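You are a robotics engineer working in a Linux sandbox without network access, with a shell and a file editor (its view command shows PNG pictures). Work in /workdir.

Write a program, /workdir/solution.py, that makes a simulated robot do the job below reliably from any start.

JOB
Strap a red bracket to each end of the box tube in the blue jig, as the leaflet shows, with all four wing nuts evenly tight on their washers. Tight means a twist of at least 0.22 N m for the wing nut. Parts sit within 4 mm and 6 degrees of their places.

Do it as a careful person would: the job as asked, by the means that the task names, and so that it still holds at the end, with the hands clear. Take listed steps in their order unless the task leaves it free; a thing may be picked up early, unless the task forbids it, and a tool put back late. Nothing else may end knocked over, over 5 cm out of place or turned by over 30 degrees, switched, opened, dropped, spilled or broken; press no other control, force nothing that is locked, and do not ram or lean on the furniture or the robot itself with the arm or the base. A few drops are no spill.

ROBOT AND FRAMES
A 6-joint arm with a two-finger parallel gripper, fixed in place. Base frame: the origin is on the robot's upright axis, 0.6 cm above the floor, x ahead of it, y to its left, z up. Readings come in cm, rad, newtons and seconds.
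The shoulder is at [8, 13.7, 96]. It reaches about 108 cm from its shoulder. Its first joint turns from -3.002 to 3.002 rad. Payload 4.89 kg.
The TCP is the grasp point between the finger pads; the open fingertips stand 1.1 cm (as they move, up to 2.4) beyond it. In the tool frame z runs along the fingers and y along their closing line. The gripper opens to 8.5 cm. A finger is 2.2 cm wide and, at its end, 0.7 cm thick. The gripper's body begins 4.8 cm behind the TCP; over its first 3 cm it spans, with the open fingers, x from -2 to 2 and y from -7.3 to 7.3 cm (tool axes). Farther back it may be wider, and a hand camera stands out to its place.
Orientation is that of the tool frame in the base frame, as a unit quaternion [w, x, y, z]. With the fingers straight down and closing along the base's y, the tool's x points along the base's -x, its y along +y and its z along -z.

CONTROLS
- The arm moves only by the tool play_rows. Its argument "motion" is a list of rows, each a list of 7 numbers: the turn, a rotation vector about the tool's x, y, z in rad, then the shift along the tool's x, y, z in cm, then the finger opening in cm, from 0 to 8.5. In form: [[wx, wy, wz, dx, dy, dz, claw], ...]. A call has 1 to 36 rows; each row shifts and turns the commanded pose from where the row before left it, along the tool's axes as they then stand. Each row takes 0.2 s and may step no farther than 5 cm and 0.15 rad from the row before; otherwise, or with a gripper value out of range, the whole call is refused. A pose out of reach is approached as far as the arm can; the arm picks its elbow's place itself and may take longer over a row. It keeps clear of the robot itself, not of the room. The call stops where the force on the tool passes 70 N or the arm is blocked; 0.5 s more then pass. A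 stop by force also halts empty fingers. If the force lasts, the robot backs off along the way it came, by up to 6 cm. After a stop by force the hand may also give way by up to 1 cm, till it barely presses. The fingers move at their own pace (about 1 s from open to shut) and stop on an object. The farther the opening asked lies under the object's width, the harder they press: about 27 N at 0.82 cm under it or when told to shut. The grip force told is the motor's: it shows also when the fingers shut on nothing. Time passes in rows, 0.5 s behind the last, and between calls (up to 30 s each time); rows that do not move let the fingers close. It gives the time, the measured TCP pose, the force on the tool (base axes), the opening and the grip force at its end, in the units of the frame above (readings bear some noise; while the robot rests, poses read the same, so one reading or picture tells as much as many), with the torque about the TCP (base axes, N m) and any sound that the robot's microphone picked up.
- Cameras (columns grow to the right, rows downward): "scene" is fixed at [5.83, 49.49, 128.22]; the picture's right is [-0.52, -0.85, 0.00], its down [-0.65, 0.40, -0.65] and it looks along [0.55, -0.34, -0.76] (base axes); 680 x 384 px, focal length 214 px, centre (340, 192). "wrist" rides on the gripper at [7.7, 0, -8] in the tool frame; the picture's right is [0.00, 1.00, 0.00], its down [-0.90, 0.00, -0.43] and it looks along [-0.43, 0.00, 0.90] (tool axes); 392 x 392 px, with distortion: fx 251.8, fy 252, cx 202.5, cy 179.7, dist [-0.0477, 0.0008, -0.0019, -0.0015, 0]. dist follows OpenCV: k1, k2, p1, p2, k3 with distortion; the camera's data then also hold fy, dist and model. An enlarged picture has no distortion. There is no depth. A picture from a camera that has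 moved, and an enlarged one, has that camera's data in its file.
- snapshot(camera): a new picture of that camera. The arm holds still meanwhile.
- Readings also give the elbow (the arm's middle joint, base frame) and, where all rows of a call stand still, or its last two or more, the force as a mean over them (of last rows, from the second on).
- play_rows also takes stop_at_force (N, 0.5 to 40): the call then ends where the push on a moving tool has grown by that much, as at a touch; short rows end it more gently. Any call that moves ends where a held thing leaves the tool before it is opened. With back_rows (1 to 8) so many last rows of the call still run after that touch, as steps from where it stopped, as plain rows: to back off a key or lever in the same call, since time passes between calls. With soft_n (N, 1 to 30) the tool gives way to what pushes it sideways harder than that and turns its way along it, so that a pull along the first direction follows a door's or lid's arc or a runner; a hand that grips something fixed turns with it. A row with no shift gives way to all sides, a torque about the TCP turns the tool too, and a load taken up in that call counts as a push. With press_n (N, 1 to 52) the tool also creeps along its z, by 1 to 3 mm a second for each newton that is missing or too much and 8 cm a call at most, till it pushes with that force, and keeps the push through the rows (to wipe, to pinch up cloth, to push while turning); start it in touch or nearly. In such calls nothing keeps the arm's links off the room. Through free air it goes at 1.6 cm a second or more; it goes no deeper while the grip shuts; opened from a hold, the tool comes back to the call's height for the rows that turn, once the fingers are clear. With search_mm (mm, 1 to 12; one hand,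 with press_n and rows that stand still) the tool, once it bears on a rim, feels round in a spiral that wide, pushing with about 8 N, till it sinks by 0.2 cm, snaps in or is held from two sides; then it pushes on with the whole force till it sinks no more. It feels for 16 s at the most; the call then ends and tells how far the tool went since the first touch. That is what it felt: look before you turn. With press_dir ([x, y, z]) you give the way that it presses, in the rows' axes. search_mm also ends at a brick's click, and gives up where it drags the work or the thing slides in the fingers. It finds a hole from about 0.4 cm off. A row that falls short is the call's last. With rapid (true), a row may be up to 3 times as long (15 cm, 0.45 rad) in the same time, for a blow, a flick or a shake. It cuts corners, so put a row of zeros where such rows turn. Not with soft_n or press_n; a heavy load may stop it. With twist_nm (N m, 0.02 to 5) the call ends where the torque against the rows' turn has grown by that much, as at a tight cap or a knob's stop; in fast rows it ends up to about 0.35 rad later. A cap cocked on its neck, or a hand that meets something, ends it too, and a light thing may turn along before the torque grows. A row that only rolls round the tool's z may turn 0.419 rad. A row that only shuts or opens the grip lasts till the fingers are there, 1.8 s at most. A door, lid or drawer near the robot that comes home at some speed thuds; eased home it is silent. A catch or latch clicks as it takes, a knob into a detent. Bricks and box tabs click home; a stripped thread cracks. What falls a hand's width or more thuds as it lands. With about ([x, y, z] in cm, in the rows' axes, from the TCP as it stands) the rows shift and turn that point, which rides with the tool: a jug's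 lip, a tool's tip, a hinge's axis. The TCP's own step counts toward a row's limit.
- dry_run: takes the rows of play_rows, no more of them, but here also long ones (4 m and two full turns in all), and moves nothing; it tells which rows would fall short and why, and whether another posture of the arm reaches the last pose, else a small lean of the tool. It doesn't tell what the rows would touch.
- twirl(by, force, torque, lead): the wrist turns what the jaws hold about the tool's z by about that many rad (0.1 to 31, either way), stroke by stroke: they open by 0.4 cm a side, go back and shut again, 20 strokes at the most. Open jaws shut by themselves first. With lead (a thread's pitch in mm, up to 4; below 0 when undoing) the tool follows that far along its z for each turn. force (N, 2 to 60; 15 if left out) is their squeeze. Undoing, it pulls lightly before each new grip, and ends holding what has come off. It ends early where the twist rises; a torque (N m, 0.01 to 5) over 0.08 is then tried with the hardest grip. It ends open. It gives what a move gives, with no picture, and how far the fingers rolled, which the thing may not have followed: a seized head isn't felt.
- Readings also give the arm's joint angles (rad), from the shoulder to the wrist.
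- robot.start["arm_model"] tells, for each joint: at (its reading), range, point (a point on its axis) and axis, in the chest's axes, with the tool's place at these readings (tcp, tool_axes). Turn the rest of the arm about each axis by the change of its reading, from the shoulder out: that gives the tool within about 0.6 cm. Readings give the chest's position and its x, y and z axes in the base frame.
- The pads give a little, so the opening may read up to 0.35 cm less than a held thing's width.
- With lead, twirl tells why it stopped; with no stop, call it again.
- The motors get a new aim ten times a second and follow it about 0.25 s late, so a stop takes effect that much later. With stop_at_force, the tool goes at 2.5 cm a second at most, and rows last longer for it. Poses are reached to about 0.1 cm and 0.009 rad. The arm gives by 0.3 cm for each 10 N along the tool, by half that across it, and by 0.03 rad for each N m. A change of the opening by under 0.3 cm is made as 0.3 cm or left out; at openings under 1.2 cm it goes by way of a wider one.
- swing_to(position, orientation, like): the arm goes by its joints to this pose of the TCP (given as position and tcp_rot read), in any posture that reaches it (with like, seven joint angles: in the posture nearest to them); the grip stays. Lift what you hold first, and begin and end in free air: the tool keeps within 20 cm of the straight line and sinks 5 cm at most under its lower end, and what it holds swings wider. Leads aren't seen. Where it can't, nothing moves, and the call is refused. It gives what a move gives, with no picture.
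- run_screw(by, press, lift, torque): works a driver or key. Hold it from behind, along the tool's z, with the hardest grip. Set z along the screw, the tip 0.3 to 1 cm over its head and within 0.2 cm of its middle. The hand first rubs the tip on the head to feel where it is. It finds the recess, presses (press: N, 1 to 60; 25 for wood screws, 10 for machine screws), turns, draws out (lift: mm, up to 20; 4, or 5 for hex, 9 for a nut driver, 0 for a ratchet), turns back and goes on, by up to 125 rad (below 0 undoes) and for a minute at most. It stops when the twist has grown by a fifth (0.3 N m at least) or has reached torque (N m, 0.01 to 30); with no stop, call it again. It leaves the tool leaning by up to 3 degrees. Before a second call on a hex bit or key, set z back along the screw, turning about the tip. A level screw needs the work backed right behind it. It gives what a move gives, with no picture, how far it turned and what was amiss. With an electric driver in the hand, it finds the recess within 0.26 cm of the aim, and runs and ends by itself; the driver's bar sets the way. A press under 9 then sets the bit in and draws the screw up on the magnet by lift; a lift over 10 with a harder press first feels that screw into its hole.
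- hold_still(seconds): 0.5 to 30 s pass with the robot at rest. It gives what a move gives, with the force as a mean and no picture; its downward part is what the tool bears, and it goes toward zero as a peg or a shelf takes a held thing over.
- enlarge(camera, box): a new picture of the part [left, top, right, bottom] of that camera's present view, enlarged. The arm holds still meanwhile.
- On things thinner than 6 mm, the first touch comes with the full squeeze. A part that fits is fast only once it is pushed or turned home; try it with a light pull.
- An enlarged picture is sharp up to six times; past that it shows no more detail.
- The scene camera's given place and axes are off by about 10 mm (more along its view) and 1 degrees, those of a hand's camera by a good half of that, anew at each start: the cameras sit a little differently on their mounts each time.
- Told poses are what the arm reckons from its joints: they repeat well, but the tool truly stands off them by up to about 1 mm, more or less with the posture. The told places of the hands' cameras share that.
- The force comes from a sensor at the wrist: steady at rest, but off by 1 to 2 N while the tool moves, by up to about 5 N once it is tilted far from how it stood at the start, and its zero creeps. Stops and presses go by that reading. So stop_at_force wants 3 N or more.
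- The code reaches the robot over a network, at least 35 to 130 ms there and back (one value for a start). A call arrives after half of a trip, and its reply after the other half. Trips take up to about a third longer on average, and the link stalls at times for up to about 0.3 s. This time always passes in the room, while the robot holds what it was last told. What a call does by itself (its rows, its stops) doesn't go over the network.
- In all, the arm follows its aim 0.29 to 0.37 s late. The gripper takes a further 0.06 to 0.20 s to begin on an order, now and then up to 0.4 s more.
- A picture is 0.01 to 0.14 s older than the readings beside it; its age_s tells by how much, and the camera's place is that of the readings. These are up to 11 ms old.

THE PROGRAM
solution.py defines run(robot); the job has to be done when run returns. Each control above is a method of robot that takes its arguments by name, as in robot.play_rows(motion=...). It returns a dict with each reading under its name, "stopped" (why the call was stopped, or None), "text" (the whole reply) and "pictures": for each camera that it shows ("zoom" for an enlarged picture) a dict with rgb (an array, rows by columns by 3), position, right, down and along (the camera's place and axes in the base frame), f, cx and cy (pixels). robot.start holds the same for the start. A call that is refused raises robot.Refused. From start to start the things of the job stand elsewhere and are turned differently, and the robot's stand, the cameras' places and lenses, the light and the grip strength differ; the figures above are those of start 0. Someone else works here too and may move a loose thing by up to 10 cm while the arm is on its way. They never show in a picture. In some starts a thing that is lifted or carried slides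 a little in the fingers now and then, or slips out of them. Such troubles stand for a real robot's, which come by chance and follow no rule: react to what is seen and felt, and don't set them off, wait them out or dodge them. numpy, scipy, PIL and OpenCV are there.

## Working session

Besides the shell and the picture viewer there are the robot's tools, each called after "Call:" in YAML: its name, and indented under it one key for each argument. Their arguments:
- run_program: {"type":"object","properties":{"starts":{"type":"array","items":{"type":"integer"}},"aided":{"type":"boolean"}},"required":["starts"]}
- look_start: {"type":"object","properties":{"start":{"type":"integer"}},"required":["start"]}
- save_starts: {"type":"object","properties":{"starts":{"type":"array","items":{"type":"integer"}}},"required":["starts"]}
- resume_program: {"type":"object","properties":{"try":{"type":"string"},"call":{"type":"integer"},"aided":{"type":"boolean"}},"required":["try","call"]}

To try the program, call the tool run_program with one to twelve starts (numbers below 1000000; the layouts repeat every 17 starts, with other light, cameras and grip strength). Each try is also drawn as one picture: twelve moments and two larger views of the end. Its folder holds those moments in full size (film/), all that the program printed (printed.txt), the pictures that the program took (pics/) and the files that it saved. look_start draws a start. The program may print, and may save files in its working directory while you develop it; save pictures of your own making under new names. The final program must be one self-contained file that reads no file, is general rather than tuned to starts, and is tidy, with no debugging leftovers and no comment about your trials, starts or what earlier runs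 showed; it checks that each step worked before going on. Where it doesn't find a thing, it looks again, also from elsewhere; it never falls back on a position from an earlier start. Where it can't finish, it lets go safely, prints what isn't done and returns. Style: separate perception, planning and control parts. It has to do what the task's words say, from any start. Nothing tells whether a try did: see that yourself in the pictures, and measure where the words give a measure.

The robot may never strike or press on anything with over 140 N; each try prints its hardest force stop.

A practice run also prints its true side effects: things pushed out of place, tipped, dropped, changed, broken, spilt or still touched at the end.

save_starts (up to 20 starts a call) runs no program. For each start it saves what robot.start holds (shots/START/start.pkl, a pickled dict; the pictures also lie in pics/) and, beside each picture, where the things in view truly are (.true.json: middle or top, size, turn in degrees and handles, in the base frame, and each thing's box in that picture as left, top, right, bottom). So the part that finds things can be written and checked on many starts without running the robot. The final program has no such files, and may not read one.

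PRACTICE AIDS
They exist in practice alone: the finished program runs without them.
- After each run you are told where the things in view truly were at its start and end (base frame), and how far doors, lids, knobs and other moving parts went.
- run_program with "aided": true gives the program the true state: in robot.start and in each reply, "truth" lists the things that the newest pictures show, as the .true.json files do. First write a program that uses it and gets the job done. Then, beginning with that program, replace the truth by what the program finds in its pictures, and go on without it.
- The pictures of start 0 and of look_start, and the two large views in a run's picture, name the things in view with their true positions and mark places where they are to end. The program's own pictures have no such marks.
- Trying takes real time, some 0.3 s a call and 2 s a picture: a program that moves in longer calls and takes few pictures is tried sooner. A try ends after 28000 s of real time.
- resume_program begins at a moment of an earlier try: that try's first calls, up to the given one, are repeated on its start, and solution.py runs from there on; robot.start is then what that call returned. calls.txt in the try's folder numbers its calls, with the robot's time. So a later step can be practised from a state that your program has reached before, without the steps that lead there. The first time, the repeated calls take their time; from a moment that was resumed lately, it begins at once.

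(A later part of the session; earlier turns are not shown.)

```bash
cd /workdir && cat src/h_arm.py src/c_parts.py
```

```text
# ======================================================================
# Control: the arm and the hand's camera
# ======================================================================

class Setback(Exception):
    """A step did not work out; it may be tried anew."""


class Impasse(Exception):
    """The job cannot go on."""


class Arm:
    """Moves the tool to poses given in the base frame, and keeps the latest readings."""

    GIVE = 0.03     # cm that the arm yields along the tool for each newton

    def __init__(self, robot):
        self.robot = robot
        self.kin = Kinematics(robot.start)
        self._take(robot.start)
        self.aim, self.claw = self.pose, self.opening

    def _take(self, reply):
        w, x, y, z = reply["tcp_rot"]
        self.pose = pose(Rotation.from_quat([x, y, z, w]).as_matrix(), reply["position"])
        self.force, self.torque = np.array(reply["wrist_force"], float), np.array(reply["torque"], float)
        self.opening, self.squeeze = reply["opening"], reply["finger_force"]
        self.stopped, self.text = reply["stopped"], reply["text"]
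        self.reply = reply  # DEV

    def play(self, poses, **options):
        """Leads the tool through the poses, a row each. Gives why it stopped early, or None."""
        for first in range(0, len(poses), 36):
            part = [self.aim, *poses[first:first + 36]]
            steps = [inv(a) @ b for a, b in itertools.pairwise(part)]
            rows = np.array([[*rotvec(D[:3, :3]), *D[:3, 3], np.clip(self.claw, 0, 8.5)] for D in steps])
            rapid = not options and np.linalg.norm(rows[:, :3], axis=1).max() > 0.148
            self._take(self.robot.play_rows(motion=rows.round(6).tolist(), **({"rapid": True} if rapid else options)))
            self.aim = self.pose if self.stopped else part[-1]
            if self.stopped:
                break
            if "press_n" in options:
                crept = apply(inv(self.aim), self.pose[:3, 3]) * ((1, 1, 1) if "search_mm" in options else EZ)
                self.aim = self.aim @ pose(None, crept - EZ * self.GIVE * (self.force @ self.aim[:3, 2]))
        return self.stopped

    def follow(self, poses):
        """Goes along a route that should be free."""
        if self.play(poses) or gap(self.pose, poses[-1])[0] > 1.5:
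            self.aim = self.pose
            raise Setback(f"a move was cut short ({self.stopped})")
        self.aim = blend(self.aim, self.pose, 0.5)

    def line(self, T, step=2.5, **options):
        shift, turn = gap(self.aim, T)
        return self.play([blend(self.aim, T, s) for s in eased(max(shift / step, turn / 0.1))], **options)

    def settle(self, T):
        """Goes to a pose close by, and makes up for what the first move leaves."""
        self.line(T)
        for _ in range(2):
            shift, turn = gap(T, self.pose)
            if shift > 0.07 or turn > 0.008:
                self.aim = self.pose
                self.line(T)

    def feel(self, T, force=4.0, slow=0.7):
        """Goes straight to T, the last of the way slowly, unless it touches something first. Tells if it did.

        A jolt can pass for a touch, so only a stop that comes twice at the same place counts.
        """
        start, last = self.aim, -1.0
        length = gap(start, T)[0]
        for _ in range(6):
            done = (self.aim - start)[:3, 3] @ unit((T - start)[:3, 3])
            if done < last + 0.06:
                break
            marks, last = [done], done
            while marks[-1] < length - 1e-6:
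                brisk = len(marks) > (4 if done else 1) and marks[-1] + 0.4 < length - slow
                marks.append(min(length, marks[-1] + (0.4 if brisk else 0.12)))
            if len(marks) < 2 or not self.play([blend(start, T, m / length) for m in marks[1:]], stop_at_force=force):
                return False
        return True

    def grip(self, opening):
        self.claw = opening
        self.play([self.aim] * 2)

    def rest(self, seconds=0.5):
        self._take(self.robot.hold_still(seconds=seconds))


class Eye:
    """The camera on the hand."""

    def __init__(self, arm):
        self.arm = arm
        shot = arm.robot.snapshot(camera="wrist")["pictures"]["wrist"]
        self.whole = Picture(shot)
        self.told_mount = inv(arm.pose) @ self.whole.told
        self.correction = np.eye(4)

    @property
    def mount(self):
        return self.told_mount @ self.correction

    def take(self, middle=None, half=185.0):
        """A picture of the square around a pixel of the whole view."""
        half = float(np.clip(half, 33, 185))
        u, v = np.clip(self.whole.size / 2 if middle is None else middle, half, self.whole.size - half).tolist()
        box = [int(u - half), int(v - half), int(u + half), int(v + half)]
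        picture = Picture(self.arm.robot.enlarge(camera="wrist", box=box)["pictures"]["zoom"], self.correction)
        picture.tool = picture.told @ inv(self.told_mount)
        opening = self.arm.opening
        picture.hand = Boxes.join([finger_boxes(opening).grown(0.08), knuckle_boxes(opening).grown(0.1)]).at(picture.tool)
        DEV_picture(picture, self)  # DEV
        return picture

    def frame(self, points, border=1.0):
        """A picture that just holds these points with a border (cm) around them."""
        self.whole.camera = self.arm.pose @ self.mount
        uv = np.clip(self.whole.project(points), 0, self.whole.size)
        half = np.ptp(uv, axis=0).max() / 2 + border * self.whole.pixels_per_cm(points.mean(0))
        return self.take((uv.min(0) + uv.max(0)) / 2, half)


# ======================================================================
# The things of the job
# ======================================================================

PLATE = 0.8             # thickness of the jig's plate; the jig's frame lies on its top, y away from the robot
POCKET_X = 9.3          # the straps' places along the jig
BOLT_X = 4.1            # the bolts' places along a strap, and the holes' along a bracket
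BAR = 0.25              # thickness of a strap's bar
BOLT_TOP = 7.35
THREAD_TOP = 7.25       # where a nut rests on the bolt's chamfer
TUBE_HEIGHT = 6.0
SHEET = 0.3             # thickness of a bracket
BRACKET_TOP = BAR + TUBE_HEIGHT + SHEET
WASHER_HEIGHT = 0.2
HUB = 1.69              # width of a wing nut's hub
LEAD = 0.125 / (2 * math.pi)    # how far a nut goes along its bolt for each radian
SLAB = 1.2              # thickness of the boards that hold the washers and the brackets
PEGS = [(x, y) for x in (-3, 3) for y in (2.5, 7.5)]
PEG_SHOULDER = 2.2
BATTENS = (-2.95, 4.55)
BATTEN_TOP = 5.4


def jig_shape():
    def stop(face, back, span, height, order):
        profile = ((face, 0), (back, 0), (back, height), ((face + back) / 2, height), (face, height - 0.4))
        return np.array([[a, b, z] for b in span for a, z in profile])[:, order]

    across, along = [0, 1, 2], [1, 0, 2]
    return Shape([block((-13.48, 13.48), (-6.79, 6.79), (-PLATE, 0)),
                  *mirrored(stop(POCKET_X + 0.77, POCKET_X + 1.37, (3.2, 5.2), 1.135, across), "xy"),
                  *mirrored(stop(POCKET_X - 0.77, POCKET_X - 1.37, (3.2, 5.2), 1.135, across), "xy"),
                  *mirrored(stop(4.87, 5.47, (POCKET_X - 0.77, POCKET_X + 0.77), 1.135, along), "xy"),
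                  *mirrored(stop(2.06, 2.66, (3.8, 6.2), 2.435, along), "xy"),
                  *mirrored(stop(11.06, 11.66, (-1.5, 1.5), 1.635, across), "x"),
                  *mirrored(lathe([(0.63, 0), (0.63, 0.45), (0.55, 0.54)], (4.5, 5.2), 6, math.pi / 2), "xy")], 0.5)


def strap_shape():
    """Its frame is under the middle of the bar, with z along the bolts."""
    bolt = lathe([(0.385, 0.75), (0.385, BOLT_TOP - 0.07), (0.31, BOLT_TOP)], (BOLT_X, 0), 20)
    head = lathe([(0.7, BAR), (0.7, 0.75)], (BOLT_X, 0), 6)
    return Shape([block((-4.7, 4.7), (-0.6, 0.6), (0, BAR)), *mirrored(head, "x"), *mirrored(bolt, "x")], 0.22)


def tube_shape():
    corner = [(11, 1.7 + 0.3 * math.cos(a), TUBE_HEIGHT / 2 - 0.3 + 0.3 * math.sin(a)) for a in np.radians([0, 30, 60, 90])]
    return Shape([np.concatenate(mirrored(np.array(corner), "xyz"))], 0.4)


def bracket_shape():
    """Its frame is on top, midway between the bolt holes; the hanging flange is at +y."""
    holes = [(middle, normal, 0.475) for s in (1, -1) for middle, normal in (
        ((s * BOLT_X, 0, 0), EZ), ((s * BOLT_X, 0, -SHEET), -EZ),
        ((s * 6.13, 2.15, -2.15), EY), ((s * 6.13, 2.15 - SHEET, -2.15), -EY))]
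    return Shape([block((-7.8, 7.8), (-1.65, 2.15), (-SHEET, 0)),
                  block((-7.8, 7.8), (2.15 - SHEET, 2.15), (-3.8, -SHEET))], 0.22, holes)


def washer_shape():
    half = WASHER_HEIGHT / 2
    return Shape([lathe([(r, s * z) for r, z in ((1.2, half - 0.04), (1.16, half)) for s in (1, -1)], sides=40)], 0.15,
                 [((0, 0, s * (half - 0.02)), s * EZ, 0.435) for s in (1, -1)])


def nut_shape():
    """Its frame is under the hub, with the wings along x."""
    outline = [(0.75, 0.2), (1.3, 0.39), (1.9, 1.21), (1.85, 1.8), (1.62, 2.03), (1.14, 1.97), (0.72, 0.97)]
    wing = np.array([[x, y, z] for x, z in outline for y in (-0.16, 0.16)])
    return Shape([lathe([(HUB / 2, 0), (HUB / 2, 0.98)]), *mirrored(wing, "x")], 0.13,
                 [((0, 0, 0), -EZ, 0.5), ((0, 0, 0.98), EZ, 0.5)])


def peg_board_shape():
    slab = block((-6, 6), (-10.5, 10.5), (0, SLAB))
    pegs = [lathe([(r, SLAB), (r, top)], at) for at in PEGS for r, top in ((0.7, PEG_SHOULDER), (0.3, 2.6))]
    return Shape([slab], 0.4, boxes=Boxes.around([slab, *pegs]))


def batten_board_shape():
    slab = block((-6.5, 6.5), (-8.5, 8.5), (0, SLAB))
    battens = [block((x - 1.1, x + 1.1), (-7.2, 7.2), (SLAB, BATTEN_TOP)) for x in BATTENS]
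    return Shape([slab], 0.4, boxes=Boxes.around([slab, *battens]))


def leaflet_shape():
    """A leaning sheet on a stand; its frame is on the bench, under the middle of its lower edge."""
    lean, sheet = pose(rot(EX * -0.39)), block((-21, 21), (0, 0.2), (0, 31.8))
    return Shape([apply(lean, sheet)], 0.6, boxes=Boxes.join([
        Boxes.around([sheet]).grown(0.5).at(lean), Boxes.around([block((-21.5, 21.5), (5, 12.5), (0, 12))])]))


JIG = jig_shape()

# What is fixed together with the jig, in its frame: the bench, its two walls, the rack of bars and the next workplace.
BENCH = np.array([[-58.0, -20.0], [34.0, 34.0]])
FIXTURES = Boxes.around([
    block((-58, 150), (-20, 34), (-6, -PLATE)),
    block((-70, -57.5), (-90, 34), (-PLATE, 150)), block((-58, 150), (33.5, 45), (-PLATE, 150)),
    block((34, 43), (-12.6, 17.9), (-PLATE, 0.7)),
    block((37, 40), (-11.5, 5), (0, 3.8)), block((37.5, 39.5), (-11, 4.5), (0, 19.4)),
    block((36, 41), (6, 17.5), (0, 3.8)), block((36.4, 40.6), (6.5, 17), (0, 17.7)),
    block((45, 150), (-12, 34), (0, 7)), block((54, 150), (18, 34), (0, 30))])


@dataclass
class Pinch:
    """A place for the fingers on a part."""
    middle: tuple
    line: np.ndarray                # the closing line
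    width: float
    places: list                    # where on the pads the middle may be
    cost: float = 0.0
    firm: bool = True               # whether it is exact enough for fitting the part
    second: np.ndarray = None       # from the middle to another contact that the pads must cover
    approach: np.ndarray = None     # the only way that the fingers may point
    sag: float = 0.0                # how far the part may swing down in a weak grip


class Kind:
    """A sort of thing: its shape, the turns that leave it looking the same, and how it lies and is pinched.

    cell is the grain (cm) of a search for it, and sure the score of a fit that can be trusted.
    rests are (rotation, cost of using it as a halt on the way, or None).
    perch is the height above the bench at which it is kept on its board, if any.
    tint is its colour against the bench's, as mean and spread of brightness, redness and yellowness.
    """

    def __init__(self, name, shape, cell, sure, twins=(), rests=((np.eye(3), 0),), pinches=(), perch=None, tint=None):
        self.name, self.shape, self.cell, self.sure = name, shape, cell, sure
        self.rests, self.pinches, self.perch, self.tint = rests, pinches, perch, tint
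        self.twins = [pose(rot(turn)) for turn in ((0, 0, 0), *twins)]
        self.round = len(twins) > 8

    def lying(self, rests=None):
        """Its rests, or the given ones, at all headings that look different, as finely as a search needs them."""
        rests = [R for R, _ in self.rests] if rests is None else rests
        count, rotations = int(math.pi * self.shape.radius / self.cell), []
        for k, R in enumerate(rests):
            alike = [sum(R[2] @ twin[:3, :3] @ other[2] > 0.999 for twin in self.twins) for other in rests[:k + 1]]
            if not any(alike[:-1]):
                turns = np.linspace(0, 2 * math.pi / alike[-1], max(1, count // alike[-1]), endpoint=False)
                rotations += [rot(EZ * turn) @ R for turn in turns]
        return rotations

    def tumbled(self):
        """Rotations with any side up, for a thing that leans on something."""
        ups = [heading(2.4 * k) * math.sqrt(1 - z * z) + z * EZ for k, z in enumerate(np.linspace(-0.99, 0.99, 110))]
        turns = np.array(self.twins)[:, :3, :3]
        return self.lying([frame_zx(up, EX).T for up in ups if np.argmax(turns @ up @ (0.3, 0.5, 0.8)) == 0])

    def level(self, R):
        """The rest that is nearest to a rotation, at the same heading."""
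        rests = [rest for rest, _ in self.rests] + [np.eye(3)]
        up = max((R @ (rest[2] @ twin[:3, :3]) for rest in rests for twin in self.twins), key=lambda v: v[2])
        return rot(unit(np.cross(up, EZ)) * angle_between(up, EZ)) @ R

    def tipped_up(self, T, shares):
        """Poses on the way from T to upright on the same spot, so low that what sags is still borne by the floor."""
        up, floor = T[:3, 2], apply(T, self.shape.corners)[:, 2].min()
        poses = [turned(T, unit(np.cross(up, EZ)) * angle_between(up, EZ) * share) for share in shares]
        return [shifted(P, EZ * (floor + 0.12 - apply(P, self.shape.corners)[:, 2].min())) for P in poses]

    def miss(self, A, B):
        """Distance and angle between two poses of such a thing."""
        shift = norm(apply(A, self.shape.middle) - apply(B, self.shape.middle))
        if self.round:
            return shift, abs(wrap(angle_between(A[:3, 2], B[:3, 2]), math.pi))
        return shift, min(gap(A @ twin, B)[1] for twin in self.twins)


def pad_places(*places):
    """Places on a pad as (sideways, depth behind the fingertip), with their mirror images."""
    return sorted({(side * x, depth) for x, depth in places for side in (1, -1)})


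HALF_TURN = EZ * math.pi
WOOD = ((0.0, 0.28, 0.17), (1.5, 0.13, 0.17))
ON_BOLT = pad_places((0, 0.4), (0, 1.0), (0.6, 0.3), (0.75, 0.3))
ON_WING = pad_places((0, 0.25), (0, 0.5), (0, 1.0), (0.6, 0.14), (0.85, 0.14), (0.7, 0.3), (0.6, 0.6))
DIAMETERS = [heading(k * math.pi / 6) for k in range(6)]

STRAP = Kind("strap", strap_shape(), 0.3, 0.38, [HALF_TURN],
             [(rot(EX * rad(92)), 0), (rot(EX * rad(-92)), 0), (np.eye(3), 1.5)],
             [Pinch((s * BOLT_X, 0, z), EX, 0.78, ON_BOLT, 0.1 * abs(z - 4)) for s in (1, -1) for z in (2.8, 4.4, 6.0)]
             + [Pinch((s * BOLT_X, 0, 6.0), EY, 0.78, [(0, 1.0)], 0.3) for s in (1, -1)]
             + [Pinch((s * BOLT_X, 0, z), EX, 0.78, ON_BOLT, 0.2 * z, False, sag=7.0) for s in (1, -1) for z in (2.6, 5.0)]
             + [Pinch((0, 0, BAR / 2), EZ, BAR, pad_places((0, 0.45), (0.6, 0.3)), firm=False)],
             tint=((-0.55, 0.1, -0.04), (0.35, 0.1, 0.15)))
TUBE = Kind("tube", tube_shape(), 0.5, 0.52, np.eye(3) * math.pi,
            [(rot(EX * k * math.pi / 2), 0) for k in range(4)],
            [Pinch((0, 0, z), EY, 4.0, [(0, 1.5)], 0.1 * (z == 0)) for z in (-1.2, 0, 1.2)]
            + [Pinch((0, y, 0), EZ, 6.0, [(0, 1.2)], 0.3, False) for y in (-0.6, 0.6)],
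            tint=((-0.8, 0.11, -0.13), (0.4, 0.1, 0.12)))
BRACKET = Kind("bracket", bracket_shape(), 0.4, 0.55, [],
               [(rot(EX * math.pi), 0), (rot(EX * -math.pi / 2), 0), (rot(EX * math.pi / 4), None)],
               [Pinch((0, 0.25, -0.15), EY, 3.8, [(0, 0.55), (0, 0.35)])]
               + [Pinch((x, 0.25, -0.15), EY, 3.8, [(0, 1.4)], 0.7 * abs(x)) for x in (3.5, 0, -3.5)],
               perch=BATTEN_TOP + SHEET - 3.8, tint=((-0.3, 0.7, 0.05), (1.0, 0.2, 0.4)))
WASHER = Kind("washer", washer_shape(), 0.15, 0.6,
              [rotvec(rot(EZ * k * math.pi / 6) @ rot(EX * flip)) for k in range(12) for flip in (0, math.pi)][1:],
              pinches=[Pinch((0, 0, 0), line, 2.4, [(0, 0.3), (0, 0.45)]) for line in DIAMETERS]
              # One that lies flat is taken with the corners of the pads, since level fingertips run over it.
              + [Pinch((0, 0, 0), line, 2.4, pad_places((0.9, 0.135 - 0.16 * abs(lean))), approach=rot(line * lean) @ way)
                 for line in DIAMETERS for lean in (0.14, -0.14, 0.35, -0.35, 0.55, -0.55) for way in (EZ, -EZ)],
              perch=PEG_SHOULDER)
NUT = Kind("wing nut", nut_shape(), 0.2, 0.5, [HALF_TURN],
           [(np.eye(3), 0), (rot(EX * rad(123)), 0), (rot(EX * rad(-123)), 0), (rot(EX * math.pi), None)]
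           + [(rot(EY * roll) @ rot(EX * side * math.pi / 2), 0.3 if roll else None)
              for roll in (0.36, 0, -0.36) for side in (1, -1)],
           [Pinch((0, 0, 0.55), EY, HUB, [(0, 0.25)], approach=-EZ),
            Pinch((0, 0, 0.5), EY, HUB, pad_places((0, 0.3), (0.5, 0.3)), 0.3, False),
            Pinch((0, 0, 1.35), EX, 3.8, ON_WING, firm=False),
            Pinch((0, 0, 1.0), EZ, 2.0, pad_places((0, 0.7), (0, 0.4)), 1.0, False)]
           + [Pinch(1.35 * EZ - apart / 2, heading(skew), 3.7, ON_WING, 0.2, False, apart)
              for skew in (0.36, -0.36) for s in (1, -1) for apart in [s * 1.23 * heading(skew + math.pi / 2)]])
PEG_BOARD = Kind("peg board", peg_board_shape(), 0.5, 0.5, [HALF_TURN], tint=WOOD)
BATTEN_BOARD = Kind("batten board", batten_board_shape(), 0.5, 0.5, [HALF_TURN], tint=WOOD)
LEAFLET = Kind("leaflet", leaflet_shape(), 0.8, 0.45)

PARTS, BOARDS = (STRAP, TUBE, BRACKET, WASHER, NUT), (BATTEN_BOARD, PEG_BOARD)
STOCK = {BRACKET: 2, TUBE: 1, PEG_BOARD: 1, BATTEN_BOARD: 1, STRAP: 2, WASHER: 4, NUT: 4}


class Thing:
    def __init__(self, kind, T):
        self.kind, self.shape, self.pose = kind, kind.shape, T
        self.exact = False      # whether it has been looked at closely, and left alone since
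        self.fitted = False     # whether it has its place in the assembly
        self.misses = []        # the tool poses of grasps that came to nothing
        self.halts = []         # the poses in which it has been put down on its way
        self.twist = 0.0        # for a nut: the torque with which it last resisted,
        self.proofs = 0         # and how many times in a row that was as it should be

    @property
    def middle(self):
        return apply(self.pose, self.shape.middle)

    @property
    def boxes(self):
        return self.shape.boxes.at(self.pose)


class World:
    """What is known of the workplace."""

    # Until the bench has been surveyed, parts may lie anywhere on it and the leaflet anywhere along its back.
    UNSURVEYED = Boxes.around([block((-58, 34), (-20, 34), (-PLATE, 6)), block((-40, 34), (17, 34), (0, 14)),
                               block((-40, 34), (23, 34), (0, 31))])

    def __init__(self, jig):
        self.jig, self.things, self.surveyed = jig, [], False

    @property
    def bench(self):
        return self.jig[2, 3] - PLATE

    def all(self, kind):
        return [thing for thing in self.things if thing.kind is kind]

    def loose(self, kind):
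        return [thing for thing in self.all(kind) if not thing.fitted]

    def near(self, boxes, reach, kinds=PARTS):
        return [thing for thing in self.things if thing.kind in kinds and boxes.clearance(thing.boxes, reach) < reach]

    def disturb(self, boxes, reach, kinds=PARTS):
        """Notes that the things near these boxes may have been moved."""
        for thing in self.near(boxes, reach, kinds):
            thing.exact = False

    def obstacles(self, *but):
        """All solid things as boxes; the bench comes first."""
        return Boxes.join([FIXTURES.at(self.jig), JIG.boxes.at(self.jig)]
                          + [thing.boxes for thing in self.things if thing not in but])

    def drawn(self, *but):
        """The shapes whose edges are expected in pictures, with their poses."""
        return [(JIG, self.jig)] + [(thing.shape, thing.pose) for thing in self.things if thing not in but]

    def on_bench(self, points, border=0.0):
        local = apply(inv(self.jig), points)[..., :2]
        return ((local > BENCH[0] + border) & (local < BENCH[1] - border)).all(-1)

    def supports(self, point, *but):
        """Which of the obstacles are level, broad enough to bear a thing, and under a point."""
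        boxes = self.obstacles(*but)
        upright = np.abs(boxes.axes[:, 2]) > 0.995
        local = np.einsum("ni,nij->nj", point - boxes.middle, boxes.axes)
        return upright.any(1) & (upright | ((boxes.half > 1.8) & (np.abs(local) < boxes.half))).all(1) & (boxes.tops() < point[2])

    def floor(self, point, *but):
        """The height of the bench, plate, board or part under a point."""
        return float(self.obstacles(*but).tops()[self.supports(point, *but)].max(initial=self.bench))

    def has_room(self, kind, T, *but):
        """Whether such a thing could be there without going through another."""
        inner = [piece.mean(0) for piece in kind.shape.pieces if not kind.round]
        twin = any(norm(thing.middle - apply(T, kind.shape.middle)) < 1 for thing in self.all(kind) if thing not in but)
        sunk = self.obstacles(*but).grown(-0.15).distance(apply(T, [*kind.shape.points[::5], *inner * 8])) == 0
        return not twin and sunk.mean() < 0.15
```

Call:
run_program:
  starts: [53,58]

```text
start 53: the program ran to its end; ended at 2444 s after 1086 calls; force stops 3, the hardest at 84 N; side effects: none; picture: runs/033_start53/film.png
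truly, at the start (base frame, cm): box tube middle [30.1, 75.3, 77.4], turned 145.0 degrees; black bolt strap middle [68.0, 59.4, 74.9], turned -22.0 degrees; red angle bracket middle [42.2, 61.8, 78.2], turned -139.0 degrees; large washer middle [80.1, 35.0, 76.7], turned -131.0 degrees; large washer middle [84.6, 31.1, 76.7], turned -131.0 degrees; black bolt strap middle [77.4, 50.6, 74.9], turned -43.0 degrees; red angle bracket middle [47.2, 56.1, 78.2], turned -139.0 degrees; large washer middle [83.3, 38.8, 76.7], turned -131.0 degrees; large washer middle [87.9, 34.9, 76.7], turned -131.0 degrees; wing nut middle [62.6, 24.8, 75.2], turned 169.0 degrees; wing nut middle [94.5, 38.7, 75.2], turned -167.0 degrees; wing nut middle [72.3, 19.9, 75.2], turned 2.0 degrees; wing nut middle [61.5, 33.0, 75.2], turned -9.0 degrees; batten board middle [44.3, 59.4, 77.1], turned -49.0 degrees
truly, at the end (base frame, cm): box tube middle [62.6, 47.3, 78.4], turned 134.0 degrees; black bolt strap middle [56.2, 54.0, 78.8], turned 43.0 degrees; red angle bracket middle [69.4, 40.3, 79.8], turned 44.0 degrees; large washer middle [53.1, 51.2, 81.8], turned -47.0 degrees; large washer middle [72.1, 43.5, 81.8], turned -56.0 degrees; black bolt strap middle [69.2, 40.6, 78.8], turned -136.0 degrees; red angle bracket middle [55.9, 54.1, 79.8], turned -137.0 degrees; large washer middle [59.2, 56.8, 81.8], turned -122.0 degrees; large washer middle [66.2, 37.8, 81.8], turned -39.0 degrees; wing nut middle [45.8, 59.6, 76.6], turned -171.0 degrees; wing nut middle [43.0, 56.1, 75.3], turned 119.0 degrees; wing nut middle [53.1, 51.2, 82.9], turned -107.0 degrees; wing nut middle [59.2, 56.8, 82.9], turned -106.0 degrees; batten board middle [49.6, 63.6, 77.1], turned -50.0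 degrees; leaflet middle [78.0, 70.1, 89.1], turned -45.0 degrees; peg board middle [80.7, 31.1, 75.7], turned -41.0 degrees
Setback: a move was cut short (None).
Setback: a move was cut short (None).
Setback: a move was cut short (None).
Setback: a move was cut short (stopped in row 17: the held thing left the tool; the commanded pose is now the measured one).
Setback: a wing nut is not where it was.
Setback: a move was cut short (None).
Setback: a move was cut short (None).
Setback: the wing nut slipped out of the fingers.
Setback: the wing nut has been moved.
Setback: a move was cut short (stopped in row 30: the held thing left the tool; the commanded pose is now the measured one).
Setback: the wing nut slipped out of the fingers.
Setback: the wing nut has been moved.
Setback: the fingers met something on their way round the wing nut.
Setback: the fingers met something on their way round the wing nut.
Setback: the fingers met something on their way round the wing nut.
Setback: the fingers met something on their way round the wing nut.
Setback: the fingers met something on their way round the wing nut.
Setback: the fingers met something on their way round the wing nut.
Setback: the fingers met something on their way round the wing nut.
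Setback: the fingers met something on their way round the wing nut.
Setback: the fingers met something on their way round the wing nut.
Setback: the fingers met something on their way round the wing nut.
Setback: the fingers met something on their way round the wing nut.
Setback: the fingers met something on their way round the wing nut.
Setback: the fingers met something on their way round the wing nut.
Setback: the fingers met something on their way round the wing nut.
Setback: the fingers met something on their way round the wing nut.
Stopped: the right rear wing nut could not be put in place.
Not done: the right rear wing nut is not in its place; the right front wing nut is not in its place; the left rear wing nut is not tight; the left front wing nut is not tight.

start 58: the program ran to its end; ended at 1729 s after 865 calls; force stops 0; side effects: none; picture: runs/033_start58/film.png
truly, at the start (base frame, cm): box tube middle [14.0, 79.9, 76.3], turned -157.0 degrees; black bolt strap middle [48.5, 64.2, 73.8], turned -34.0 degrees; red angle bracket middle [23.8, 68.6, 77.1], turned -109.0 degrees; large washer middle [66.4, 37.9, 75.6], turned -138.0 degrees; large washer middle [70.4, 33.5, 75.6], turned -138.0 degrees; black bolt strap middle [62.9, 51.3, 73.8], turned -35.0 degrees; red angle bracket middle [30.9, 66.2, 77.1], turned -109.0 degrees; large washer middle [70.1, 41.3, 75.6], turned -138.0 degrees; large washer middle [74.1, 36.9, 75.6], turned -138.0 degrees; wing nut middle [67.7, 29.8, 75.3], turned 5.0 degrees; wing nut middle [54.5, 24.4, 74.1], turned -125.0 degrees; wing nut middle [58.8, 22.6, 74.1], turned -45.0 degrees; wing nut middle [77.2, 40.4, 74.1], turned 81.0 degrees; square picket middle [69.5, 14.6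, 84.0], turned -41.0 degrees; square picket middle [72.5, 18.0, 84.0], turned -41.0 degrees; square picket middle [75.5, 21.4, 84.0], turned -41.0 degrees
truly, at the end (base frame, cm): box tube middle [47.2, 47.5, 77.3], turned 138.0 degrees; black bolt strap middle [40.2, 53.6, 77.8], turned 48.0 degrees; red angle bracket middle [54.4, 41.1, 78.7], turned 47.0 degrees; large washer middle [43.0, 56.7, 80.7], turned -145.0 degrees; large washer middle [57.0, 44.4, 80.7], turned -56.0 degrees; black bolt strap middle [54.2, 41.3, 77.8], turned -132.0 degrees; red angle bracket middle [40.1, 53.9, 78.7], turned -133.0 degrees; large washer middle [37.4, 50.6, 80.7], turned -32.0 degrees; large washer middle [51.4, 38.3, 80.7], turned -37.0 degrees; wing nut middle [57.0, 44.3, 81.9], turned -28.0 degrees; wing nut middle [43.0, 56.7, 81.9], turned 159.0 degrees; wing nut middle [37.4, 50.6, 81.9], turned 164.0 degrees; wing nut middle [51.4, 38.3, 81.9], turned -37.0 degrees; leaflet middle [66.5, 66.6, 88.0], turned -39.0 degrees; batten board middle [26.9, 67.8, 76.0], turned -19.0 degrees; peg board middle [66.5, 34.0, 74.6], turned -48.0 degrees
Setback: the wing nut has been moved.
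Not done: the tube is not in its place.
```

```bash
cd /workdir && python dev/brief.py 033_start58 | cut -c1-330; tail -30 runs/033_start58/log.txt | cut -c1-220
```

```text
0@-1 0s: batten board.83 peg board.92 nut.68/90 nut.67/90 nut.64/90 nut.67/90
1@36 148s:
2@36 148s: Lstrap strap.52/92 [(2,2,0.25,0.3),(42,50,0.78,1.8)] l.53 g0.23
3@40 193s: Lstrap strap.53/92 [(42,50,0.78,1.8)] l.49 g0.74 h.68 h.67 H0.01 strap.70/0
4@49 253s: Rstrap strap.62/92 [(2,2,0.25,0.3),(42,50,0.78,1.8)] l.56 g0.23
5@53 299s: Rstrap strap.53/92 [(42,50,0.78,1.8)] l.48 g0.74 h.67 h.74 H-0.01 strap.66/0
6@62 366s: tube tube.84 [(0,0,4.0,0.2)] l.83 g4.02 h.84 h.71 H0.02 tube.71
7@71 422s: Lbracket strap.65/0 bracket.84 [(0,0,3.8,0.6)] l.92 g3.78 h.89 h.88 H0.06 h.88 bracket.82
8@84 479s: Rbracket strap.67/0 bracket.83 [(0,0,3.8,0.9)] l.92 g3.78 h.87 h.88 H0.03 h.87 bracket.84
9@97 539s: LRwasher strap.54/0 washer.84 washer.85 [(0,0,2.4,0.7)] l.88 g2.30 h.90 h.92 H0.01 h.94 washer.88
10@113 608s: LFwasher strap.63/0 [(0,0,2.4,0.6)] l.80 g2.38 h.82 h.87 H-0.03 h.92 washer.88
11@123 658s: RRwasher strap.64/0 washer.83 washer.82 [(0,0,2.4,0.6)] l.89 g2.30 h.92 h.90 H0.05 h.92 washer.85
12@139 725s: RFwasher strap.62/0 [(0,0,2.4,0.5)] l.88 g2.38 h.90 h.89 H0.02 h.91 washer.86
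13@149 780s: LRnut strap.54/0 [(30,47,3.7,3.3)] l.67 g3.63
14@153 828s: LRnut nut.65/0 [(0,0,1.69,0.6)] l.67 g1.68 h.76 h.77 H-0.02 sunk0.090
15@159 941s: LFnut [(30,47,3.7,3.3)] l.61 g3.63
16@160 983s: LFnut nut.65/0 [(0,0,1.69,0.6)] l.68 g1.68 h.77 h.82 H-0.03 sunk0.110
17@166 1090s: RRnut strap.61/0 [(10,54,3.8,2.2)] l.43 SETBACK the wing nut has been moved
18@170 1109s: RRnut nut.69/90 [(0,66,3.7,4.8)] l.68 g3.59
19@174 1160s: RRnut nut.70/0 [(0,0,1.69,0.6)] l.68 g1.68 h.79 h.78 H-0.02 sunk0.120
20@180 1274s: RFnut rough hop wing nut 3.053 [ 0.  0. -1.] l.69 g3.04
21@181 1308s: RFnut nut.63/90 [(30,47,3.7,3.3)] l.66 g3.63
22@185 1350s: RFnut nut.66/0 [(0,0,1.69,0.6)] l.64 g1.68 h.76 h.78 H-0.02 sunk0.110
23@191 1472s: T0.01@0.2 T0.02@0.2 T0.01@0.2 T0.03@0.2
24@191 1541s: T0.29@-0.4 T0.42@-0.4 T0.24@-0.5 T0.34@-0.4
25@191 1606s: T0.53@-0.5 T0.39@-0.4 T0.44@-0.5 T0.41@-0.4
26@191 1652s: T0.48@-0.5 T0.39@-0.4 T0.53@-0.5 T0.42@-0.4
27@191 1701s: tube.64 bracket.78 bracket.78
28@200 1725s: real 1807.968 cpu 150.663
[191|799] TIGHT [ 9. -4.] 0.530 slack -0.481
[191|804] hub 1.600 F [-0.9  0.   2. ] [-0.1  -0.03  0.02] off [ 0.036 -0.009  0.009] roll -1.830
[191|805] turned 0.061 slack -0.433 F [-1.3 -0.5  1.8] [-0.14 -0.14  0.41] 1.600
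[191|805] TIGHT [9. 4.] 0.390 slack -0.366
[191|810] hub 1.600 F [0.2 0.2 1.9] [ 0.01 -0.01  0.01] off [-0.017 -0.01   0.017] roll -1.749
[191|811] turned 0.164 slack -0.619 F [1.7 3.  1.6] [0.12 0.14 0.46] 1.600
[191|811] TIGHT [-9.  4.] 0.440 slack -0.545
[191|816] hub 1.600 F [1.1 2.9 2.5] [-0.1  -0.08  0.01] off [ 0.053  0.01  -0.002] roll -1.787
[191|817] turned 0.082 slack -0.514 F [1.2 0.8 2. ] [0.   0.04 0.43] 1.560
[191|817] TIGHT [-9. -4.] 0.410 slack -0.445
[191|819] state 26 t 1652.300 real 1727 cpu 149
[191|822] hub 1.600 F [-0.1  0.1  1.5] [-0.12  0.05  0.  ] off [ 0.026  0.038 -0.033] roll -1.727
[191|823] turned 0.073 slack -0.553 F [-2.2 -2.4  2.5] [-0.03 -0.01  0.38] 1.560
[191|824] turned 0.072 slack -0.625 F [-2.2 -2.6  1.8] [0.   0.02 0.5 ] 1.600
[191|824] TIGHT [ 9. -4.] 0.480 slack -0.543
[191|829] hub 1.640 F [-0.4  0.2  1.9] [-0.06 -0.04  0.  ] off [ 0.022  0.062 -0.051] roll -1.843
[191|830] turned 0.066 slack -0.433 F [-2.9 -2.   1.8] [-0.06 -0.07  0.41] 1.600
[191|830] TIGHT [9. 4.] 0.390 slack -0.366
[191|835] hub 1.600 F [-0.4  1.4  1.6] [-0.05 -0.1   0.03] off [-0.04  -0.004 -0.034] roll -1.665
[191|836] turned 0.069 slack -0.613 F [0.9 4.8 1.6] [-0.04 -0.12  0.54] 1.560
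[191|836] TIGHT [-9.  4.] 0.530 slack -0.523
[191|841] hub 1.600 F [1.1 2.  1.7] [ 0.04 -0.1   0.  ] off [-0.03   0.028 -0.002] roll -1.772
[191|842] turned 0.064 slack -0.508 F [0.7 0.6 1.8] [-0.08 -0.04  0.43] 1.600
[191|842] TIGHT [-9. -4.] 0.420 slack -0.437
[191|844] state 27 t 1700.600 real 1791 cpu 150
[194|851] examine tube 0.64 at [-0.35  0.18  3.41] tilt 4.4 moved [-0.29  0.21  0.15] [ 4.4  0.1 -0.4] 
[197|857] examine bracket 0.78 at [-9.5   0.07  4.61] tilt 0.5 moved [ 0.08  0.05 -0.05] [-0.  -0.1 -1.4] 
[200|863] examine bracket 0.78 at [ 9.65 -0.06  4.65] tilt 0.4 moved [-0.01 -0.05  0.03] [ 0.2 -0.5 -0.8] 
[200|863] state 28 t 1724.900 real 1806 cpu 151
[200|865] real 1807.968 cpu 150.663
```

View /workdir/runs/033_start58/film.png

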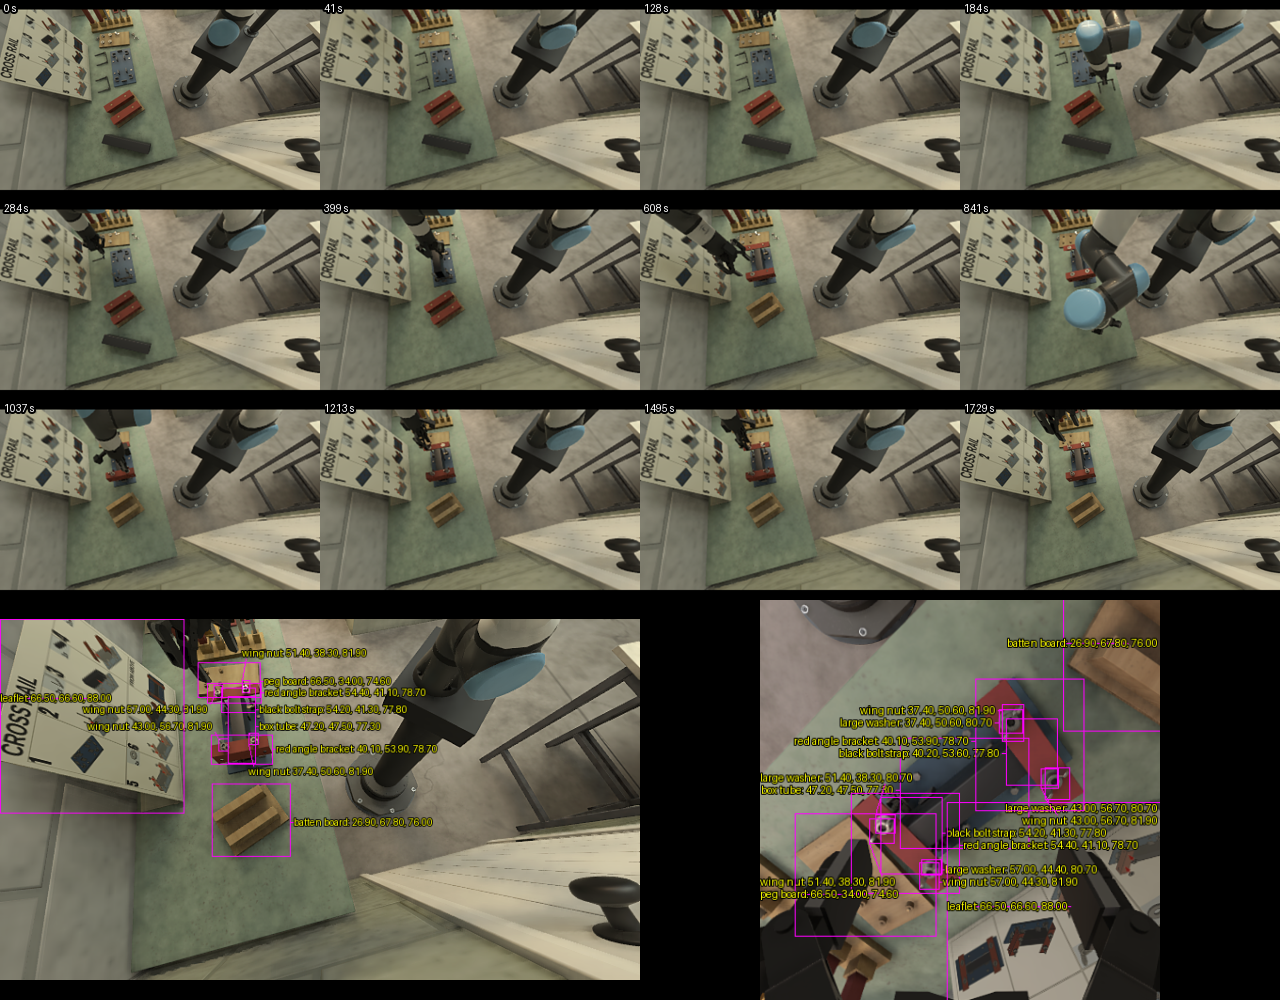

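```bash
cd /workdir && python dev/brief.py 033_start53 | cut -c1-300 | head -48
```

```text
0@-1 0s: batten board.37 peg board.89 nut.66/90 nut.69/90 nut.71/90 nut.68/90
1@34 145s: [(40,36,3.8,1.4)] l.68 g3.76
2@35 180s:
3@35 180s: Lstrap strap.50/92 strap.50/92 [(2,2,0.78,0.9),(62,30,0.78,2.1)] l.48 g0.76
4@42 238s: Lstrap strap.47/92 [(62,30,0.78,2.1)] l.73 g0.76 h.67 h.68 H0.00 strap.64/0
5@51 303s: Rstrap [(20,20,0.25,0.8),(62,30,0.78,2.2)] l.41 g0.24
6@52 342s: Rstrap strap.46/92 tube.79 [(52,40,0.78,2.2)] l.55 g0.76 h.65 h.70 H0.06 strap.68/0
7@64 416s: tube [(0,0,4.0,0.2)] l.72 g4.00 h.87 h.76 H-0.03 tube.71
8@70 461s: Lbracket strap.66/0 bracket.82 [(0,0,3.8,0.7)] l.82 g3.80 h.85 h.84 H-0.07 h.81 bracket.80
9@83 521s: Rbracket strap.66/0 bracket.77 [(0,0,3.8,1.0)] l.89 g3.80 h.84 h.83 H0.02 h.82 bracket.81
10@96 583s: LRwasher strap.58/0 washer.86 washer.87 [(0,0,2.4,0.7)] l.90 g2.32 h.91 h.95 H0.01 h.95 washer.86
11@112 657s: LFwasher strap.62/0 [(0,0,2.4,0.6)] l.85 g2.36 h.92 h.94 H0.00 h.96 washer.86
12@122 710s: RRwasher strap.60/0 washer.86 washer.85 [(0,0,2.4,0.6)] l.92 g2.36 h.92 h.89 H-0.02 h.92 washer.86
13@138 784s: RFwasher strap.58/0 [(0,0,2.4,0.6)] l.90 g2.40 h.91 h.91 H0.07 h.93 washer.83
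14@148 835s: LRnut strap.55/0 nut.70/0 [(0,0,1.69,0.6)] l.67 g1.68 h.79 h.78 H-0.03 sunk0.120
15@157 956s: LFnut [(0,66,3.7,3.5)] l.74 g3.64 SETBACK a move was cut short (None) SETBACK a move was cut short (None)
16@158 1012s: LFnut nut.64/90 [(0,66,3.7,5.0)] g3.60 SETBACK a move was cut short (None) stopped in row 17: the held thing left the tool; the commanded pose is now th SETBACK a move was cut short (stopped in row 17: the held thing left t
17@161 1084s: LFnut nut.10/115 nut.66/123 [(53,44,3.8,2.7)] l.60 g3.76 stopped in row 2: the force on the tool passed its limit at 84 N (the reading stopped in row 2: the force on the tool passed its limit at 76 N (the reading stopped in row 2: the force on the tool passed its limit at 74 N (the rea
18@171 1184s: LFnut nut.48/180 nut.47/178 nut.41/178 nut.22/95 nut.25/117 nut.34/180 nut.23/125 nut.23/87 SETBACK a wing nut is not where it was
19@206 1386s: LFnut nut.65/90 [(40,36,3.8,1.4)] l.68 g3.76 SETBACK a move was cut short (None) SETBACK a move was cut short (None)
20@210 1441s: LFnut nut.69/90 [(50,27,3.7,2.7)] l.67 g3.64 stopped in row 4: the held thing left the tool; the commanded pose is now the SETBACK the wing nut slipped out of the fingers
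21@214 1478s: LFnut nut.17/126 nut.69/90 peg board.91 [(60,30,3.7,3.1)] l.52 SETBACK the wing nut has been moved
22@227 1546s: LFnut nut.67/90 [(0,66,3.7,3.5)] g3.64 stopped in row 30: the held thing left the tool; the commanded pose is now th SETBACK a move was cut short (stopped in row 30: the held thing left t
23@230 1585s: LFnut nut.33/177 nut.43/178 nut.67/90 [(50,27,3.7,2.7)] l.73 g3.64 stopped in row 3: the held thing left the tool; the commanded pose is now the SETBACK the wing nut slipped out of the fingers
24@243 1675s: LFnut nut.73/123 nut.56/123 [(63,46,3.8,2.6)] l.52 SETBACK the wing nut has been moved
25@250 1711s: LFnut nut.72/123 [(63,46,3.8,2.7)] g3.76
26@253 1756s: LFnut nut.71/0 nut.71/0 [(0,0,1.69,0.6)] l.73 g1.68 h.71 h.80 H0.00 sunk0.151
27@262 1876s: RRnut strap.57/0 rough hop wing nut 3.162 [ 0.317 -0.13  -0.939] l.68 g1.32
28@266 1915s: RRnut nut.58/84 [(7,66,3.7,3.9)] l.67 SETBACK the fingers met something on their way round the wing nut
29@270 1950s: RRnut nut.69/83 [(8,66,3.7,5.4)] SETBACK the fingers met something on their way round the wing nut
30@273 1984s: RRnut nut.69/84 [(8,66,3.7,6.9)] SETBACK the fingers met something on their way round the wing nut
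31@276 2022s: RRnut nut.68/84 rough hop wing nut 3.124 [ 0.  0. -1.] SETBACK the fingers met something on their way round the wing nut
32@279 2039s: RRnut nut.70/84 [(7,1,2.0,1.7),(0,66,3.7,3.5)] SETBACK the fingers met something on their way round the wing nut
33@282 2082s: RRnut nut.57/84 [(8,1,2.0,1.7),(0,66,3.7,3.5)] SETBACK the fingers met something on their way round the wing nut
34@285 2127s: RRnut nut.70/84 [(7,0,3.7,1.7),(0,66,3.7,3.5)] SETBACK the fingers met something on their way round the wing nut
35@288 2163s: RRnut nut.65/84 rough hop wing nut 3.130 [ 0.  0. -1.] SETBACK the fingers met something on their way round the wing nut
36@291 2183s: RRnut nut.61/84 [(7,66,3.7,8.4)] SETBACK the fingers met something on their way round the wing nut
37@294 2227s: RRnut nut.69/84 [(8,1,2.0,3.2),(0,66,3.7,3.5)] SETBACK the fingers met something on their way round the wing nut
38@297 2264s: RRnut nut.64/84 [(7,0,3.7,3.2),(0,66,3.7,3.5)] SETBACK the fingers met something on their way round the wing nut
39@300 2301s: RRnut nut.68/84 rough hop wing nut 3.085 [ 0.  0. -1.] SETBACK the fingers met something on their way round the wing nut
40@303 2323s: RRnut nut.66/84 [(7,1,2.0,3.2),(0,66,3.7,3.5)] SETBACK the fingers met something on their way round the wing nut
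41@306 2363s: RRnut nut.71/84 [(7,66,3.7,9.8)] SETBACK the fingers met something on their way round the wing nut
42@309 2402s: RRnut nut.68/84 [(8,1,2.0,4.7),(0,66,3.7,3.5)] SETBACK the fingers met something on their way round the wing nut
43@312 2438s: RRnut
44@312 2438s: real 2076.472 cpu 536.023
```

```bash
cd /workdir && sed -n 1,22p runs/033_start53/log.txt | cut -c1-240; grep -n "state 15 " runs/033_start53/log.txt; awk '/state 15 /,/state 19 /' runs/033_start53/log.txt | cut -c1-330
```

```text
[-1|1] state 0 t 0.000 real 1 cpu 1
[9|21] calibrate [0.74, 0.74, 0.75, 0.78, 0.77, 0.77, 0.77, 0.75, 0.44] [ 0.643 -0.261 -0.235] [62.601 47.262 75.061]
[9|21] calibrate [0.75, 0.73, 0.75, 0.78, 0.77, 0.77, 0.77, 0.75, 0.74] [ 0.639 -0.237 -0.239] [62.605 47.267 75.07 ]
[9|21] calibrate [0.75, 0.73, 0.75, 0.78, 0.77, 0.77, 0.77, 0.75, 0.74] [ 0.639 -0.237 -0.239] [62.605 47.267 75.07 ]
[18|39] candidate bracket 1.646 [-24.5  -4.6   3.1]
[18|39] candidate bracket 1.563 [-17.   -5.    3.1]
[18|39] candidate tube 1.391 [-42.6  -4.    2.2]
[18|39] candidate peg board 1.773 [24.3  1.7 -0.1]
[18|39] candidate batten board 0.909 [-18.8  -2.9   0.1]
[18|39] candidate strap 1.141 [ 7.9 12.9 -0.3]
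[18|39] candidate strap 1.036 [-5.2 12.2 -0.5]
[18|39] candidate washer 1.534 [27.   4.4  1.6]
[18|39] candidate washer 1.523 [20.6  8.8  1.5]
[18|39] candidate washer 1.518 [21.   3.8  1.6]
[18|39] candidate washer 1.501 [26.5  9.3  1.5]
[18|39] candidate wing nut 1.478 [ 25.7 -11.7   0.2]
[18|39] candidate wing nut 1.434 [ 16.  -15.7   0.2]
[18|39] candidate wing nut 1.361 [28.  16.2  0.2]
[18|39] candidate wing nut 1.344 [  9.  -10.2   0.2]
[18|44] touch -0.013
[18|44] calibrate [0.75, 0.73, 0.75, 0.78, 0.77, 0.77, 0.77, 0.75, 0.74] [ 0.639 -0.253 -0.229] [62.605 47.266 75.058]
[21|51] recognise batten board <lambda> 0.373
236:[157|499] state 15 t 955.800 real 753 cpu 97
[157|499] state 15 t 955.800 real 753 cpu 97
[157|499] ===== left front wing nut 955.800
[157|499] plan wing nut 44 checked; [(0, 66, 3.7, 3.5)]
[158|501] last look wing nut 0.74 at [ 16.16 -15.76   0.04] tilt 90.0 moved [-0.01 -0.01 -0.  ] [-0.  -0.   0.3] 
[158|505] touch floor True 0.034 height 0.381
[158|507] gripped 3.640 of 3.700 19.500 F [-0.6 -0.4 -0.2] off [0.06  0.01  0.001]
[158|511] SETBACK a move was cut short (None)
[158|515] SETBACK a move was cut short (None)
[158|519] state 16 t 1012.300 real 793 cpu 102
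[158|519] ===== left front wing nut 1012.300
[161|526] at rest 0.645 0.632 dz 0.042 turn 0.007
[161|526] examine wing nut 0.64 at [ 16.06 -14.86   0.04] tilt 90.0 moved [-0.04 -0.04 -0.04] [ 1.1 -2.3  0.9] 
[161|526] plan wing nut 87 checked; [(0, 66, 3.7, 5.0)]
[161|531] touch floor True 0.044 height 0.381
[161|533] gripped 3.600 of 3.700 19.300 F [-1.5 -0.1  1.5] off [-0.027  0.018 -0.059]
[161|537] SETBACK a move was cut short (None)
[161|541]    >> play_rows stopped in row 17: the held thing left the tool; the commanded pose is now the measured one
[161|541] SETBACK a move was cut short (stopped in row 17: the held thing left the tool; the commanded pose is now the measured one)
[161|543] state 17 t 1083.600 real 845 cpu 114
[161|543] ===== left front wing nut 1083.600
[164|550] recognise wing nut lying 0.076
[164|550] recognise wing nut tumbled 0.103
[164|550] examine wing nut 0.10 at [ 15.53 -15.32   1.08] tilt 114.6 moved [-0.72 -1.69  1.03] [ -8.6 -69.3 -30.3] 
[167|556] candidate wing nut 1.369 [ 15.5 -18.    0.2]
[170|562] recognise wing nut lying 0.649
[170|562] at rest 0.649 0.661 dz -0.050 turn 0.007
[170|562] examine wing nut 0.66 at [ 15.77 -18.42  -0.11] tilt 123.0 moved [ 0.27 -0.42 -0.33] [115.2  48.8 -26.5] 
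[170|562] plan wing nut 4 checked; [(53, 44, 3.8, 2.7)]
[171|564] last look wing nut 0.60 at [ 15.71 -18.39  -0.11] tilt 123.0 moved [-0.06  0.03 -0.  ] [ 0.  -0.  -0.1] 
[171|568] touch floor True 0.040 height 0.188
[171|570] gripped 3.760 of 3.800 19.800 F [-2.  -0.1  0.8] off [-0.004 -0.015 -0.059]
[171|576]    >> play_rows stopped in row 2: the force on the tool passed its limit at 84 N (the readings are from after the stop); the commanded pose is now the measured one
[171|579]    >> play_rows stopped in row 2: the force on the tool passed its limit at 76 N (the readings are from after the stop); the commanded pose is now the measured one
[171|582]    >> play_rows stopped in row 2: the force on the tool passed its limit at 74 N (the readings are from after the stop); the commanded pose is now the measured one
[171|585] state 18 t 1184.400 real 933 cpu 146
[171|585] ===== left front wing nut 1184.400
[174|592] recognise wing nut lying 0.477
[174|592] recognise wing nut tumbled 0.477
[174|592] at rest 0.477 0.438 dz -0.150 turn 0.026
[174|592] examine wing nut 0.48 at [-21.48  -8.1    0.22] tilt 180.0 moved [-0.89  0.03 -3.73] [-126.   113.    38.5] 
[177|598] recognise wing nut lying 0.463
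[177|598] recognise wing nut tumbled 0.467
[177|598] at rest 0.467 0.330 dz -0.202 turn 0.038
[177|598] at rest 0.467 0.330 dz -0.202 turn 0.038
[177|598] examine wing nut 0.47 at [-21.5   -8.04   0.42] tilt 177.8 moved [-0.02  0.06  0.2 ] [ 2.  -1.  46.5] 
[180|604] candidate wing nut 1.737 [-21.2  -7.7   0.2]
[183|610] recognise wing nut lying 0.414
[183|610] recognise wing nut tumbled 0.414
[183|610] at rest 0.414 0.306 dz -0.162 turn 0.033
[183|610] at rest 0.414 0.306 dz -0.162 turn 0.033
[183|610] examine wing nut 0.41 at [-21.53  -8.06   0.38] tilt 178.1 moved [-0.28 -0.31  0.16] [ -77.4 -160.4   -0.4] 
[183|610] candidate wing nut 1.056 [-28.5  -6.7   0.2]
[186|616] recognise wing nut lying 0.144
[186|616] recognise wing nut tumbled 0.215
[186|616] examine wing nut 0.22 at [-28.28  -4.68   1.26] tilt 95.4 moved [0.22 2.07 1.04] [-59.9 -93.5 -88.5] 
[186|616] candidate wing nut 1.027 [-27.5   4.5   0.2]
[189|622] recognise wing nut lying 0.169
[189|622] recognise wing nut tumbled 0.247
[189|622] examine wing nut 0.25 at [-26.38   3.61   0.94] tilt 116.6 moved [ 1.12 -0.89  0.73] [136.5  28.7  82.4] 
[197|638] candidate wing nut 1.451 [-21.2  -8.    0.2]
[200|644] recognise wing nut lying 0.337
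[200|644] recognise wing nut tumbled 0.337
[200|644] at rest 0.337 0.296 dz -0.159 turn 0.038
[200|644] examine wing nut 0.34 at [-21.45  -8.1    0.22] tilt 180.0 moved [-0.2 -0.1  0. ] [ 110.3 -142.3   -0. ] 
[200|644] candidate wing nut 1.436 [-28.5  -7.7   0.2]
[203|650] recognise wing nut lying 0.231
[203|650] recognise wing nut tumbled 0.231
[203|650] examine wing nut 0.23 at [-28.91  -5.69  -0.32] tilt 125.2 moved [-0.41  2.06 -0.53] [ 45.1 117.8  17.5] 
[203|650] candidate wing nut 1.303 [-27.5   4.7   0.2]
[206|656] recognise wing nut lying 0.226
[206|656] recognise wing nut tumbled 0.226
[206|656] examine wing nut 0.23 at [-26.72   5.09  -0.08] tilt 87.0 moved [ 0.78  0.34 -0.3 ] [ 76.7  52.9 -63.2] 
[206|656] SETBACK a wing nut is not where it was
[206|657] state 19 t 1385.500 real 1146 cpu 262
```

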